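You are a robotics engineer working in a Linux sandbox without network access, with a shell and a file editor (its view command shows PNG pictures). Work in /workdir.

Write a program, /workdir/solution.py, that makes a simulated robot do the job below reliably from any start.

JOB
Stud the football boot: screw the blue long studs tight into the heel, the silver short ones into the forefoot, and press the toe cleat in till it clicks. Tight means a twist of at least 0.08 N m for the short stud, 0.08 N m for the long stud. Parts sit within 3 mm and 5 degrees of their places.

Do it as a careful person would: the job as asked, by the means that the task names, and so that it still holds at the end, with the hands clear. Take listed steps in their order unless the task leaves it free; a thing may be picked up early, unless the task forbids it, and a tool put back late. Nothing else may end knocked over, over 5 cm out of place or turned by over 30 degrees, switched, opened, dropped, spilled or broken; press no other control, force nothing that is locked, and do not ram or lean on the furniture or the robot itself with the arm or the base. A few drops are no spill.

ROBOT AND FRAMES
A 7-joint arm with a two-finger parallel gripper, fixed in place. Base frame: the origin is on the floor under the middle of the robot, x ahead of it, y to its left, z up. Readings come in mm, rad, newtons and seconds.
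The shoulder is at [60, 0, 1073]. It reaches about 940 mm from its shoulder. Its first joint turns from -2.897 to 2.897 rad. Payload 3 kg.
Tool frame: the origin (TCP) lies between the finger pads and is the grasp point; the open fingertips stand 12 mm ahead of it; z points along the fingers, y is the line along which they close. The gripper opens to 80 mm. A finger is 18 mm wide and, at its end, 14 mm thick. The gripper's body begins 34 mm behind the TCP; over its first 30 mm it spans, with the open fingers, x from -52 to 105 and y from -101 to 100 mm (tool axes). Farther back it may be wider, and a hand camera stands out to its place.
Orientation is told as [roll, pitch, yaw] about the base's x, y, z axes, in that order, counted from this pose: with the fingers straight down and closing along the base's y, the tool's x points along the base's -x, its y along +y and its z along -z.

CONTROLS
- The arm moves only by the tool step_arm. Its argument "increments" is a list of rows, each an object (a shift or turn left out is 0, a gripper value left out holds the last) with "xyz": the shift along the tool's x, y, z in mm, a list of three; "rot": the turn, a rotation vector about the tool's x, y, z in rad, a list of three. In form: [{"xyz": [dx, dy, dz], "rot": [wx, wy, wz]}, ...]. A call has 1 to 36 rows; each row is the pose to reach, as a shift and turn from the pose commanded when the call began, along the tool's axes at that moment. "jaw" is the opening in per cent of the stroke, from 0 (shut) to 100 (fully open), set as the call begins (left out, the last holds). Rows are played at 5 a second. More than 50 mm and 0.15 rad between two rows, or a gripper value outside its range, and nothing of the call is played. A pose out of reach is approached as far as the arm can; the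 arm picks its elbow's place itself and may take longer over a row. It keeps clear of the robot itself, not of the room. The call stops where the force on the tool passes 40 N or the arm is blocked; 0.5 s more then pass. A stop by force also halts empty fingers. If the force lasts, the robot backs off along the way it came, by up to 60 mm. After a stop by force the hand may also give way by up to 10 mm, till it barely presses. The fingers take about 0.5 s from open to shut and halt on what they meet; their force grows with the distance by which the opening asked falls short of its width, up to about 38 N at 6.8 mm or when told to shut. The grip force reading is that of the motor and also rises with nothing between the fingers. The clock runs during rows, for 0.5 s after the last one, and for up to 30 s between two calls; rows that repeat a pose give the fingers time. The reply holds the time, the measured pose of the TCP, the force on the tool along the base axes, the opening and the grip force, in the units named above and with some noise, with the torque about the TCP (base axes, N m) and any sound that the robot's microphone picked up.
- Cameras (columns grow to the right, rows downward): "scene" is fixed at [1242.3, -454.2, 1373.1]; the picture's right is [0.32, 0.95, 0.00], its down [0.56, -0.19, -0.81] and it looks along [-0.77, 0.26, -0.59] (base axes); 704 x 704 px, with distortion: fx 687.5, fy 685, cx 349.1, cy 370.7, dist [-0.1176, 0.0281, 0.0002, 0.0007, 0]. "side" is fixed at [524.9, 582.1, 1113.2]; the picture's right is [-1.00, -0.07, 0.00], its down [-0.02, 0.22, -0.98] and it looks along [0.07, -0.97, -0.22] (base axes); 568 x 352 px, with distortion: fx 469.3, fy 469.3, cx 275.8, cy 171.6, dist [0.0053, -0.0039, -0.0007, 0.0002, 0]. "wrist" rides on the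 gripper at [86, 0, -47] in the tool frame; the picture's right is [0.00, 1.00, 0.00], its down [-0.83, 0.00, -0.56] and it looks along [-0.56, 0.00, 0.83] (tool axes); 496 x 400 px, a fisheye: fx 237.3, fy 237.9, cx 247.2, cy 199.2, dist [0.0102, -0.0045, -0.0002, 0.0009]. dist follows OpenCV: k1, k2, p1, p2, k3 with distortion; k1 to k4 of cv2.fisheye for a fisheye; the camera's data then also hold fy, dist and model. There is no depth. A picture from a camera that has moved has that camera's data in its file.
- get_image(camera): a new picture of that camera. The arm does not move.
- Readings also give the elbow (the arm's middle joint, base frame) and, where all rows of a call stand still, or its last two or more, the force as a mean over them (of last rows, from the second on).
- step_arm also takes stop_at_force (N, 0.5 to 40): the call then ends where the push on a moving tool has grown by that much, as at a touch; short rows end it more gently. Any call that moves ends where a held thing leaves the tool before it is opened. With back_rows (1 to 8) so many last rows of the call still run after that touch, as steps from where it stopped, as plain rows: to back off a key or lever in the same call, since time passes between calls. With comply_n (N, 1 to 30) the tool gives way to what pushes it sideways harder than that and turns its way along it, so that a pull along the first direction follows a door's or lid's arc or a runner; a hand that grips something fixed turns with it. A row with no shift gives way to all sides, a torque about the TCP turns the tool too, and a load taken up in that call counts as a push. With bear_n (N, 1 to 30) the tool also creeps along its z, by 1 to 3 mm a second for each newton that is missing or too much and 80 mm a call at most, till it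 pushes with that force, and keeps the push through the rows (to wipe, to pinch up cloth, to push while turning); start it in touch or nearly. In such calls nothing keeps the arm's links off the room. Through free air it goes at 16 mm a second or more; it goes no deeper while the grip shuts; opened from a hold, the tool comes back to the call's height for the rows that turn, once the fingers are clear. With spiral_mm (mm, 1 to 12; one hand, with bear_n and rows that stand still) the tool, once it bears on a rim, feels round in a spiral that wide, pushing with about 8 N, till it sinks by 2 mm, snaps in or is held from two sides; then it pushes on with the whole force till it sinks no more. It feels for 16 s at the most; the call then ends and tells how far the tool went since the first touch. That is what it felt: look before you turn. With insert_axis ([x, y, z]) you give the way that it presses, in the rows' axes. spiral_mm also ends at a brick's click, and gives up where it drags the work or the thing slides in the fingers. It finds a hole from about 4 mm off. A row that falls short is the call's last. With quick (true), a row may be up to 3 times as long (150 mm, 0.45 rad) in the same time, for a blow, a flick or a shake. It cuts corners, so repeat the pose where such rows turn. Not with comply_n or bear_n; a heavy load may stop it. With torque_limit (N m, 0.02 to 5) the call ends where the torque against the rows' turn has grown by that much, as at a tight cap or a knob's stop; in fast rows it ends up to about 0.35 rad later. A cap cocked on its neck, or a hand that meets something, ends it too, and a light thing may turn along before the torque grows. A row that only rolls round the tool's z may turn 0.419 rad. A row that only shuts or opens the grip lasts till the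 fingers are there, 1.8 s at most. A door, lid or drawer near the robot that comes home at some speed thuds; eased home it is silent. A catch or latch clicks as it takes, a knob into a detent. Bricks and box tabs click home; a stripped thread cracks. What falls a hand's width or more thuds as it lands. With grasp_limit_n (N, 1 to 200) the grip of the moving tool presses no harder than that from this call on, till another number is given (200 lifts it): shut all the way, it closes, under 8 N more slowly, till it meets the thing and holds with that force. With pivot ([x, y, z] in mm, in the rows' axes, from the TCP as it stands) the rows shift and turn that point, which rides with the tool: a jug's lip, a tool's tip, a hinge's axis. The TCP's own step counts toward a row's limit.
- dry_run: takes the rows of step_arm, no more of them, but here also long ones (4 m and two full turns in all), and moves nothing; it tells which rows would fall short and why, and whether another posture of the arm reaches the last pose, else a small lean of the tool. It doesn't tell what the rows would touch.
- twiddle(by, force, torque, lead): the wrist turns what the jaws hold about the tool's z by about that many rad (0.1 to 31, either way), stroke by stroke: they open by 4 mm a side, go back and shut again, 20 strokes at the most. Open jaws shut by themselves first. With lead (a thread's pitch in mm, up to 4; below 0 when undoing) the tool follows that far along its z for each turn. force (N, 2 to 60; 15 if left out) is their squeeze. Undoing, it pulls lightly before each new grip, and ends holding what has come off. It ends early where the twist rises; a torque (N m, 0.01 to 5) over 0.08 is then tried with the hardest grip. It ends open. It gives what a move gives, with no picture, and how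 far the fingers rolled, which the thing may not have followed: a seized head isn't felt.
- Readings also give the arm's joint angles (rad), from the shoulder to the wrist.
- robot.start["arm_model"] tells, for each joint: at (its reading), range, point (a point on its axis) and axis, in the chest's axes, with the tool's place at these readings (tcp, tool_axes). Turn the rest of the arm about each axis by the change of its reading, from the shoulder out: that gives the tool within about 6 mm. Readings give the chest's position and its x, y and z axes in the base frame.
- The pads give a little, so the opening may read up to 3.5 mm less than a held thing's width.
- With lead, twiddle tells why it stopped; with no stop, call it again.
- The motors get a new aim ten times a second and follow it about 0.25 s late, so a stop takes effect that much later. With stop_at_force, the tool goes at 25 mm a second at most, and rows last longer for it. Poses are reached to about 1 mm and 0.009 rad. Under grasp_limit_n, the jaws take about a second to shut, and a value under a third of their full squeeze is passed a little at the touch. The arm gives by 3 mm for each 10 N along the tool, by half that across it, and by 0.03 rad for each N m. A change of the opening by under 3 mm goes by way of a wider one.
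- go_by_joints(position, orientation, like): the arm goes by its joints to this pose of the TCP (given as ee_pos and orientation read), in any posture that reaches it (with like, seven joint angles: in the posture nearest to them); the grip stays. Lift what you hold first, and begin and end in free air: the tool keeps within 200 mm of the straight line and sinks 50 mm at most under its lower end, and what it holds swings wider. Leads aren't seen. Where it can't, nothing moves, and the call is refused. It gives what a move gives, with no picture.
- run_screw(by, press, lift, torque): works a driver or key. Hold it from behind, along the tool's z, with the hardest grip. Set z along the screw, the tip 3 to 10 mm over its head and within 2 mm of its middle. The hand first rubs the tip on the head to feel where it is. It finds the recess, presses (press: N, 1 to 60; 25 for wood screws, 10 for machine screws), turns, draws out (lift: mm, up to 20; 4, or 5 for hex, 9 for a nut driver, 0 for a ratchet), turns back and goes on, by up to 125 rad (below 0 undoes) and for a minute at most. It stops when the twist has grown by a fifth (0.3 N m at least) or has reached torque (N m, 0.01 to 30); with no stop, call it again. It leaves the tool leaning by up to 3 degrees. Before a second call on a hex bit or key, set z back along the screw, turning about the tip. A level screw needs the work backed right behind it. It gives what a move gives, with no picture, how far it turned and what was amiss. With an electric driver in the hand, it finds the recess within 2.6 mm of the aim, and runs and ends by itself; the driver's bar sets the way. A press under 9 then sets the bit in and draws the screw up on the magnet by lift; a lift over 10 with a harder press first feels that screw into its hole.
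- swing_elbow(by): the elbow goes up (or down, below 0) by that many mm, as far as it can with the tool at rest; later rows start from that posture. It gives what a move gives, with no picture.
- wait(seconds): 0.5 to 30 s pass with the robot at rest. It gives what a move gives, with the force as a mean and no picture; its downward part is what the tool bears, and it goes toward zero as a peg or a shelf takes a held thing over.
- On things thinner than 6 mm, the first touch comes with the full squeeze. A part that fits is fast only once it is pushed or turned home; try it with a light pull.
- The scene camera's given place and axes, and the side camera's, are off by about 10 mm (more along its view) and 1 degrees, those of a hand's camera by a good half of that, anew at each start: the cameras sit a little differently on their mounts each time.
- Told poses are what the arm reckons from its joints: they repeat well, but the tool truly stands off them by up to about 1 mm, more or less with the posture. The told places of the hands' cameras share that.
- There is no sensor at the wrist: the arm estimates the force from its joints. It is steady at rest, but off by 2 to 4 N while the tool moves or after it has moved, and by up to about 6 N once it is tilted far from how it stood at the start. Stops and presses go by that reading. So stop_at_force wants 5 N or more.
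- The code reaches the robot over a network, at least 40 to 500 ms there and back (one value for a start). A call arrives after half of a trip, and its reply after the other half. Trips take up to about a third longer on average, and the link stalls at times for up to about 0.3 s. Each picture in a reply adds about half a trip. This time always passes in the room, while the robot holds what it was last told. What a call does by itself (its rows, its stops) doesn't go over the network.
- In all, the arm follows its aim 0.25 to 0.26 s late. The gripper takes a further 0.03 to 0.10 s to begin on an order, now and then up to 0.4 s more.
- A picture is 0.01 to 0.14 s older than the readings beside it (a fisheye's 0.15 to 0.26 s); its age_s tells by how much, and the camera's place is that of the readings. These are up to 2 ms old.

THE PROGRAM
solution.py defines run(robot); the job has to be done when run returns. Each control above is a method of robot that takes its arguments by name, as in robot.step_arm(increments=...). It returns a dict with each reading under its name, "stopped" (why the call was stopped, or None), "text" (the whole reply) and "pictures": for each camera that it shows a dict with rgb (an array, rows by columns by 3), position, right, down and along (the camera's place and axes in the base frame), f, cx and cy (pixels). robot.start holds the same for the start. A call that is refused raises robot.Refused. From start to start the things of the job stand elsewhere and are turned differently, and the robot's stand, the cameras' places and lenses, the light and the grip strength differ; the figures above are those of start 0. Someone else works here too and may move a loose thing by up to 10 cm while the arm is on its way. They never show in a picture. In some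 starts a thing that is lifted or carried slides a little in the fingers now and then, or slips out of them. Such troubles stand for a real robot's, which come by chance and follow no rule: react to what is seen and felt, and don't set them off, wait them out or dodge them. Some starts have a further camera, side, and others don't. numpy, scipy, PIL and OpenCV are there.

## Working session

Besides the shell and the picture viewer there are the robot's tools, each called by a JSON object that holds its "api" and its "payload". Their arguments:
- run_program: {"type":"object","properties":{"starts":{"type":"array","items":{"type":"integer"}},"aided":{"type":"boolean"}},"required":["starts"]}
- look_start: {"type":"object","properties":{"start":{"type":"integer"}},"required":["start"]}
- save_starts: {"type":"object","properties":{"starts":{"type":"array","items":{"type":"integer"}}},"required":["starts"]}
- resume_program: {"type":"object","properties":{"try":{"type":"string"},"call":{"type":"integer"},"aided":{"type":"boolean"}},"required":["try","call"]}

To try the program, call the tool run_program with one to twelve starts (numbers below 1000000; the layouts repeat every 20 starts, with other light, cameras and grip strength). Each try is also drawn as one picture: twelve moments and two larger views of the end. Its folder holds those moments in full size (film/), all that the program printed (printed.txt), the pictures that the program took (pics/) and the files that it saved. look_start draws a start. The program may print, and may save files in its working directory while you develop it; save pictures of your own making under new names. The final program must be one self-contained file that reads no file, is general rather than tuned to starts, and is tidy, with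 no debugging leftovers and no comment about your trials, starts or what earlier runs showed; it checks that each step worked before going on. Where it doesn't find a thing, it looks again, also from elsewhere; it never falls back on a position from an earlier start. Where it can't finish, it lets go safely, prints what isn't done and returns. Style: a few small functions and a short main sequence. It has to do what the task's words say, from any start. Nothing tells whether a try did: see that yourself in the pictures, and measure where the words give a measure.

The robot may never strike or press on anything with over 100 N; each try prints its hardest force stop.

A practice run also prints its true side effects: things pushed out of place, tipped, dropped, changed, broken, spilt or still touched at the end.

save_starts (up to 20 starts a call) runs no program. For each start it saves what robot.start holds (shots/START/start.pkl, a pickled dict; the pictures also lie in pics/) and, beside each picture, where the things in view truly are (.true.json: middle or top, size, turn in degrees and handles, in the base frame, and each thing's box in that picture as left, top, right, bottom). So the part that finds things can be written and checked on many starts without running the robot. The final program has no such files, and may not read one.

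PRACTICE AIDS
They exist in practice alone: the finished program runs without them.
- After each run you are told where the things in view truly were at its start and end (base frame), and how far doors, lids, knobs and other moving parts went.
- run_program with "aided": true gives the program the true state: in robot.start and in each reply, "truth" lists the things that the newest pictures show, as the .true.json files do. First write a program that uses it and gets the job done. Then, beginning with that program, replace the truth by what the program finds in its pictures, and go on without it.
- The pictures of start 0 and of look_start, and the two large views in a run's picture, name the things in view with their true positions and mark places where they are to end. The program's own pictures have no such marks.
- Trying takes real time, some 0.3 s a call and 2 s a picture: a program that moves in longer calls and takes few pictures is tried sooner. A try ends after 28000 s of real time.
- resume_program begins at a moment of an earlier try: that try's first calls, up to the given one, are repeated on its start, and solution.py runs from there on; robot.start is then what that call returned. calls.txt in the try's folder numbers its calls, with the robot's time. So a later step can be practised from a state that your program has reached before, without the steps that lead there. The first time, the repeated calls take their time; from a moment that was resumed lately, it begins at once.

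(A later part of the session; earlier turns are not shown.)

```bash
cd /workdir && ls && cat build.sh && cat src/a_base.py
```

```text
build.sh
c1.py
c2.py
cal.py
eng.py
exp2.py
exp_base.py
fix.pkl
head.py
k2.py
kin.py
lib.py
mont.py
pics
runs
shots
solution.py
src
srch.py
start0
v
vis.py
x_collect.py
z.py
#!/bin/bash
# usage: build.sh [extra files]; lines with print('#...') are dev-only
cd /workdir; cat src/[a-f]_*.py "$@" > solution.py; cp solution.py lib.py
"""Stud a football boot: long studs into the heel, short ones into the forefoot, then the toe cleat.

Lengths are in mm and angles in rad, in the robot's base frame unless a comment says otherwise.
"""
from collections import namedtuple
from itertools import product

import cv2
import numpy as np
from scipy.optimize import least_squares
from scipy.spatial import ConvexHull
from scipy.spatial.transform import Rotation

rad = np.radians
UP = np.array([0., 0., 1.])
SHOULDER = np.array([60., 0., 1073.])
TABLE = 720.
BLOCK_TOP = TABLE + 16
SOLE = TABLE + 145
# The four forefoot sockets follow the two of the heel; the toe slot is last. The boot's x points to its toe.
SEATS = np.array([[-89.4, 26.5, 0], [-89.4, -26.5, 0], [18.7, 32.6, 0], [18.7, -34.8, 0],
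                  [72.7, 37.2, 0], [72.7, -32.5, 0], [109.2, 5.2, 0]])
STEPS = ['long stud'] * 2 + ['short stud'] * 4 + ['toe cleat']
HOLES = np.array(list(product((-60, -20, 20, 60), (-22, 22), [0])), float)


class Trouble(Exception):
    """A step did not go as planned."""


# ---------------------------------------------------------------- geometry

class Pose(namedtuple('Pose', 'p R')):
    """A place and a rotation matrix."""

    def world(self, points):
        return np.asarray(points) @ self.R.T + self.p

    def local(self, points):
        return (np.asarray(points) - self.p) @ self.R

    def shifted(self, by):
        return Pose(self.p + by, self.R)


def unit(v):
    return v / np.linalg.norm(v)


def turn(vector):
    return Rotation.from_rotvec(vector).as_matrix()


def wrap(angle, about=0., period=2 * np.pi):
    return about + (angle - about + period / 2) % period - period / 2


def bearing(v):
    return np.arctan2(v[1], v[0])


def azimuth(p):
    return bearing(p[:2] - SHOULDER[:2])


def gap(a, b):
    """Horizontal distance."""
    return np.linalg.norm(a[..., :2] - b[..., :2], axis=-1)


def level(p, z):
    return np.array([p[0], p[1], z])


def grid(half_x, half_y, step):
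    x, y = np.meshgrid(np.arange(-half_x, half_x + 1e-6, step), np.arange(-half_y, half_y + 1e-6, step))
    return np.dstack([x, y, 0 * x])


def tool(heading, pitch=0., side=0.):
    """Fingers down, the camera towards heading; a positive pitch lifts the camera's side."""
    return Rotation.from_euler('ZYX', [heading, -pitch, side + np.pi]).as_matrix()


def tool_angles(R):
    return np.array([bearing(R[:, 0]), np.arcsin(R[2, 0]), np.arctan2(-R[2, 1], -R[2, 2])])


def posture(pose):
    """Wrist, its hinge's axis, elbow and whether the joints allow it, with the elbow at its highest."""
    z = pose.R[:, 2]
    flange = pose.p - 207 * z
    out = unit(np.cross(np.cross(z, flange - SHOULDER), z))
    for _ in range(8):
        wrist = flange - 88 * out
        span = np.linalg.norm(wrist - SHOULDER)
        along = (wrist - SHOULDER) / span
        lift = unit(UP - along[2] * along)
        bend = np.arccos(min((393 ** 2 + span ** 2 - 327 ** 2) / (2 * 393 * span), 1))
        forearm = along * np.cos(bend + .21) - lift * np.sin(bend + .21)
        ahead = unit(forearm - (forearm @ z) * z)
        out = unit(out + ahead * np.sign(ahead @ out))
    elbow = wrist - 393 * (along * np.cos(bend) - lift * np.sin(bend))
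    hinge = np.arctan2(forearm @ out, forearm @ z)
    roll = wrap(azimuth(pose.p) + np.pi - bearing(pose.R[:, 0]), -.78)
    return wrist, np.cross(out, z), elbow, 400 < span < 710 and hinge > -.45 and -3.5 < roll < 1.9


def within_reach(pose):
    """The pose, drawn in towards the robot as far as need be."""
    while np.linalg.norm(posture(pose)[0] - SHOULDER) > 700:
        pose = pose.shifted(-5 * unit(level(pose.p - SHOULDER, 0)))
    return pose


# ---------------------------------------------------------------- the arm

class View:
    """A picture and its camera; mount corrects the told camera pose (shift and turn in its own axes)."""

    def __init__(self, picture, mount=np.zeros(6)):
        self.picture, self.rgb = picture, picture['rgb']
        axes = Rotation.from_matrix(np.array([picture['right'], picture['down'], picture['along']]).T)
        self.told = Pose(np.array(picture['position'], float), axes.as_matrix())
        self.correct(mount)

    def correct(self, mount):
        self.camera = Pose(self.told.world(mount[:3]), self.told.R @ turn(mount[3:]))

    def project(self, points):
        pic, k, q = self.picture, self.picture['dist'], self.camera.local(points)
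        r = np.hypot(q[..., 0], q[..., 1]) + 1e-9
        if pic['model'] == 'fisheye':
            t = np.arctan2(r, q[..., 2])
            scale = t * np.polyval([*k[3::-1], 1], t * t) / r
        else:
            depth = np.maximum(q[..., 2], 1)
            scale = np.polyval([k[1], k[0], 1], np.minimum((r / depth) ** 2, 1.5)) / depth
        return q[..., :2] * scale[..., None] * [pic['f'], pic['fy']] + [pic['cx'], pic['cy']]

    def sees(self, points):
        """Which points are in the picture and not behind the hand."""
        u, v = np.moveaxis(self.project(points), -1, 0)
        height, width = self.rgb.shape[:2]
        inside = (u > 3) & (u < width - 4) & (v > 3) & (v < height - 4)
        if self.picture['model'] != 'fisheye':
            return inside
        u, v = u - self.picture['cx'], v - self.picture['cy']
        return inside & (np.hypot(u, v) < 250) & ((v < 50) | (abs(u) < 55) & (v < 135))

    def warp(self, points, image=None):
        return cv2.remap(self.rgb if image is None else image, self.project(points).astype(np.float32),
                         None, cv2.INTER_CUBIC, borderMode=cv2.BORDER_REPLICATE)


class Arm:
    def __init__(self, robot):
        self.robot, self.state, self.mount = robot, robot.start, np.zeros(6)

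    @property
    def pose(self):
        R = Rotation.from_euler('xyz', self.state['orientation']).as_matrix() @ np.diag([-1, 1, -1])
        return Pose(np.array(self.state['ee_pos'], float), R)

    @property
    def width(self):
        return self.state['gripper_width']

    def call(self, control, **args):
        self.state = getattr(self.robot, control)(**args)
        return self.state

    def look(self, camera='wrist'):
        picture = self.robot.get_image(camera=camera)['pictures'][camera]
        return View(picture, self.mount) if camera == 'wrist' else View(picture)

    def path(self, start, goal, step=40.):
        """Poses on an arc about the robot, turning the way that the last joint allows."""
        ends = []
        for pose, about in ((start, np.pi - self.state['joint angles'][6]), (goal, rad(225))):
            heading, pitch, side = tool_angles(pose.R)
            way = azimuth(pose.p)
            ends.append(np.array([gap(pose.p, SHOULDER), way, pose.p[2], wrap(heading - way, about), pitch, side]))
        change = ends[1] - ends[0]
        count = int(max(np.linalg.norm(goal.p - start.p) / step, abs(change[[1, 3, 4, 5]]).sum() / .13)) + 1
        return [Pose(np.array([SHOULDER[0] + r * np.cos(a), r * np.sin(a), z]), tool(a + h, pitch, side))
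                for r, a, z, h, pitch, side in np.linspace(*ends, count + 1)[1:]]

    def follow(self, poses, **args):
        """Plays the poses; tells whether the call was stopped."""
        for first in range(0, len(poses), 22):
            now = self.pose
            rows = [dict(xyz=list(now.local(p)), rot=list(Rotation.from_matrix(now.R.T @ R).as_rotvec()))
                    for p, R in poses[first:first + 22]]
            if self.call('step_arm', increments=rows, **args)['stopped']:
                return True
        return False

    def miss(self, goal):
        turned = Rotation.from_matrix(goal.R.T @ self.pose.R).magnitude()
        return max(np.linalg.norm(goal.p - self.pose.p), 80 * turned)

    def move(self, goal, **args):
        if self.follow(self.path(self.pose, goal), **args) or self.miss(goal) > 12:
            raise Trouble('the arm did not get where it was sent')

    def settle(self, goal):
        for _ in range(3):
            self.move(goal)
            if self.miss(goal) < .5:
                break

    def rise(self, by, **args):
        self.move(self.pose.shifted(by * UP), **args)

    def touch(self, goal, step=1.):
        """Goes towards the goal till the hand meets something; tells whether it did."""
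        return self.follow(self.path(self.pose, goal, step), stop_at_force=5)

    def jaws(self, opening):
        self.call('step_arm', increments=[{}], jaw=opening / .8)
```

```bash
cd /workdir && cat src/b_find.py && cat x_collect.py
```

```text
# ---------------------------------------------------------------- finding the boot and the block

SOCKET = [(0, 0, r, r, r) for r in (3.7, 5.3)]
SLOT = [(0, 0, 3.8, 11.75, 2.8), (0, 0, 6, 14, 5)]
BLOCK = [(0, 0, 85, 45, 0)] + [(x, y, 3.25, 3.25, 3.25) for x, y, _ in HOLES]


def edge_field(image, blur, spread, noise):
    """Edge strength, evened out for contrast, times the cosine and sine of twice its normal's angle."""
    light = cv2.GaussianBlur(np.log(image.astype(np.float32) + 20), (0, 0), blur)
    gx, gy = cv2.Sobel(light, -1, 1, 0) / 8, cv2.Sobel(light, -1, 0, 1) / 8
    xx, yy, xy = (gx * gx).mean(2), (gy * gy).mean(2), (gx * gy).mean(2)
    return np.dstack([xx - yy, 2 * xy]) / (cv2.GaussianBlur(xx + yy, (0, 0), spread) + noise ** 2)[..., None]


def plane_edges(view, points, step):
    return edge_field(view.warp(points), .5 / step, 1.5 / step, .015 * step) * view.sees(points)[..., None]


def outline_fit(edges, outline, step, angle=0.):
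    """How well rounded rectangles (x, y, half sizes, radius) fit the edges, at each point of a plane."""
    size = np.ceil(max(half for _, _, *halves in outline for half in halves)) + 4
    points, kernel = (grid(size, size, step) @ turn(angle * UP))[..., :2], 0
    for x, y, half_x, half_y, radius in outline:
        q = abs(points - [x, y]) - [half_x - radius, half_y - radius]
        distance = np.linalg.norm(np.maximum(q, 0), axis=2) + np.minimum(q.max(2), 0) - radius
        kernel = kernel + np.exp(-(distance / step / .9) ** 2 + 2j * np.arctan2(*np.gradient(distance)))
    kernel /= abs(kernel).sum()
    return cv2.filter2D(edges[..., 0], -1, kernel.real) + cv2.filter2D(edges[..., 1], -1, kernel.imag)


def summit(score, points, near, radius):
    """The best scoring point within a radius, between the pixels, and its score."""
    allowed = np.where(gap(points, near) < radius, score, -9)[1:-1, 1:-1]
    i, j = np.add(np.unravel_index(allowed.argmax(), allowed.shape), 1)
    di, dj = (np.clip((a - c) / min(2 * (a + c) - 4 * b, -1e-6), -1, 1)
              for a, b, c in (score[i - 1:i + 2, j], score[i, j - 1:j + 2]))
    p = points[i, j]
    return p + di * (points[i + 1, j] - p) + dj * (points[i, j + 1] - p), score[i, j]


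def find_patch(view, z, size, colour, away=None):
    """The oblong within reach that stands out most in a colour, and how clearly it does."""
    points = grid(550, 900, 5) + [350, 0, z]
    seen = view.sees(points)
    value = view.warp(points) @ np.float32(colour)
    value[~seen] = np.median(value[seen])
    seen &= (gap(points, SHOULDER) < 900) & (away is None or gap(points, away) > 190)
    found = []
    for angle in rad(np.arange(0, 180, 6)):
        beyond = (abs(grid(160, 160, 5) @ turn(angle * UP))[..., :2] - np.divide(size, 2)).max(2)
        (inner, inner2), (outer, outer2) = ([cv2.filter2D(value ** n, -1, zone / zone.sum()) for n in (1, 2)]
                                            for zone in (beyond < -4, abs(beyond - 19) < 11))
        score = seen * (inner - outer) / (np.sqrt(abs(inner2 - inner ** 2 + outer2 - outer ** 2)) + 15)
        found.append((Pose(points.reshape(-1, 3)[score.argmax()], turn(angle * UP)), score.max()))
    return max(found, key=lambda f: f[1])


def over(point, roll, ahead, z):
    """A hand pose for looking at a point that lies ahead of the fingers on the camera's side."""
    R = tool(azimuth(point) + np.pi + rad(roll))
    return within_reach(Pose(level(point - ahead * R[:, 0], z), R))


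def search_patch(arm, z, size, colour, away=None):
    """Finds an oblong from above: where the scene camera shows it, else anywhere round the robot."""
    guess, _ = find_patch(arm.look('scene'), z, size, colour, away)
    for place in [guess.p] + [SHOULDER + turn(a * UP) @ [650, 0, 0] for a in (0, .8, 1.6, -.8, -1.6)]:
        arm.move(over(place, 0, -30, TABLE + 340), jaw=100)
        arm.call('swing_elbow', by=200)
        pose, score = find_patch(arm.look(), z, size, colour, away)
        if score > 1.3:
            return pose
    raise Trouble('the boot or the stud block is not to be seen')


def spot_sockets(view, boot, wide):
    """Where the sockets are in a picture, as (number, pixel, score); wide allows for a raw camera pose."""
    plane = grid(160, 90, .5)
    score = outline_fit(plane_edges(view, boot.world(plane), .5), SOCKET, .5)
    guess = SEATS[:6]
    if wide:
        near, tries = cv2.dilate(score, np.ones((9, 9))), []
        for scale, angle in product(np.arange(.84, 1.19, .03), rad(np.arange(-9, 10, 3))):
            spots = scale * SEATS[:6] @ turn(angle * UP)
            total = sum(near[i - 56:i + 57, j - 56:j + 57] for j, i, _ in np.int32(2 * (spots + [160, 90, 0])))
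            tries.append((total.max(), spots + grid(28, 28, .5).reshape(-1, 3)[total.argmax()]))
        guess = max(tries, key=lambda t: t[0])[1]
    peaks = [summit(score, plane, spot, 3.5) for spot in guess]
    return [(k, view.project(boot.world(p)), s) for k, (p, s) in enumerate(peaks) if s > .35]


def adjust(views, boot):
    """Fits the wrist camera's mount and the boot's pose to the sockets seen in several views."""
    def misfit(x):
        pose = Pose(x[6:9], turn(x[9:12]) @ boot.R)
        errors = [[pose.p[2] - boot.p[2]]]
        for view, spots in zip(views, seen):
            view.correct(x[:6])
            pixels = view.project(pose.world(x[12] * SEATS))
            errors += [pixels[k] - pixel for k, pixel, _ in spots]
        return np.concatenate(errors)

    x = np.r_[np.zeros(6), boot.p, 0, 0, 0, 1]
    for wide in (True, False, False):
        seen = [spot_sockets(view, Pose(x[6:9], turn(x[9:12]) @ boot.R), wide) for view in views]
        x = least_squares(misfit, x, loss='soft_l1', f_scale=.5, x_scale='jac').x
        errors = misfit(x)
    print('#adjust', x.round(3).tolist(), len(errors) // 2, np.median(abs(errors)).round(2))
    if len(errors) < 30 or np.median(abs(errors)) > .6:
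        raise Trouble('the sockets are not to be made out')
    return x[:6], Pose(x[6:9], turn(x[9:12]) @ boot.R)


def calibrate(arm):
    """Finds the boot and learns from its sockets how the wrist camera sits."""
    boot = search_patch(arm, SOLE, (250, 85), (1, 0, -1))
    views = []
    for roll, ahead, z in ((-90, 40, 110), (-90, 0, 70), (0, 10, 130), (0, -20, 70),
                           (90, 40, 110), (90, 0, 70), (180, 60, 110), (180, 0, 70)):
        arm.move(over(boot.p, roll, ahead, SOLE + z))
        views.append(arm.look())
    boot = max(boot, Pose(boot.p, turn(np.pi * UP) @ boot.R),
               key=lambda b: sum(s for view in views[::2] for *_, s in spot_sockets(view, b, True)))
    arm.mount, boot = adjust(views, boot)
    boss = min(boot.world(SEATS[:6]), key=lambda p: gap(p, SHOULDER))
    probe = Pose(boss + 12.5 * UP, tool(azimuth(boss) + rad(270)))
    arm.move(probe.shifted(60 * UP), jaw=0)
    arm.move(probe.shifted(10 * UP))
    if not arm.touch(probe.shifted(-8 * UP)):
        raise Trouble('the sole is not where it was seen')
    boot = boot.shifted((arm.pose.p[2] - probe.p[2]) * UP)
    arm.rise(100, jaw=100)
    arm.mount, boot = adjust(views, boot)
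    return boot

import pickle
LOG=[]
_look=Arm.look
def look(self,camera='wrist'):
    r=self.robot.get_image(camera=camera); pic=r['pictures'][camera]
    LOG.append(dict(pic=pic,cam=camera,pose=tuple(self.pose),mount=self.mount,truth=r.get('truth')))
    return View(pic,self.mount) if camera=='wrist' else View(pic)
Arm.look=look
def run(robot):
    arm=Arm(robot)
    try:
        p,R=arm.pose; arm.move(Pose(SHOULDER+level(550*unit(level(p-SHOULDER,0)),0),R)); arm.call('swing_elbow',by=200)
        boot=calibrate(arm)
        block=search_patch(arm,BLOCK_TOP,(170,90),(1,.3,-.6),boot.p)
        for roll in (-90,0,90,180):
            arm.move(over(block.p,roll,-15,TABLE+245)); arm.look()
        pickle.dump(dict(log=LOG,boot=tuple(boot),block=tuple(block),mount=arm.mount),open('log.pkl','wb'))
    except Trouble as e:
        print('TROUBLE',e,arm.state['text'][-600:]); pickle.dump(dict(log=LOG),open('log.pkl','wb'))
```

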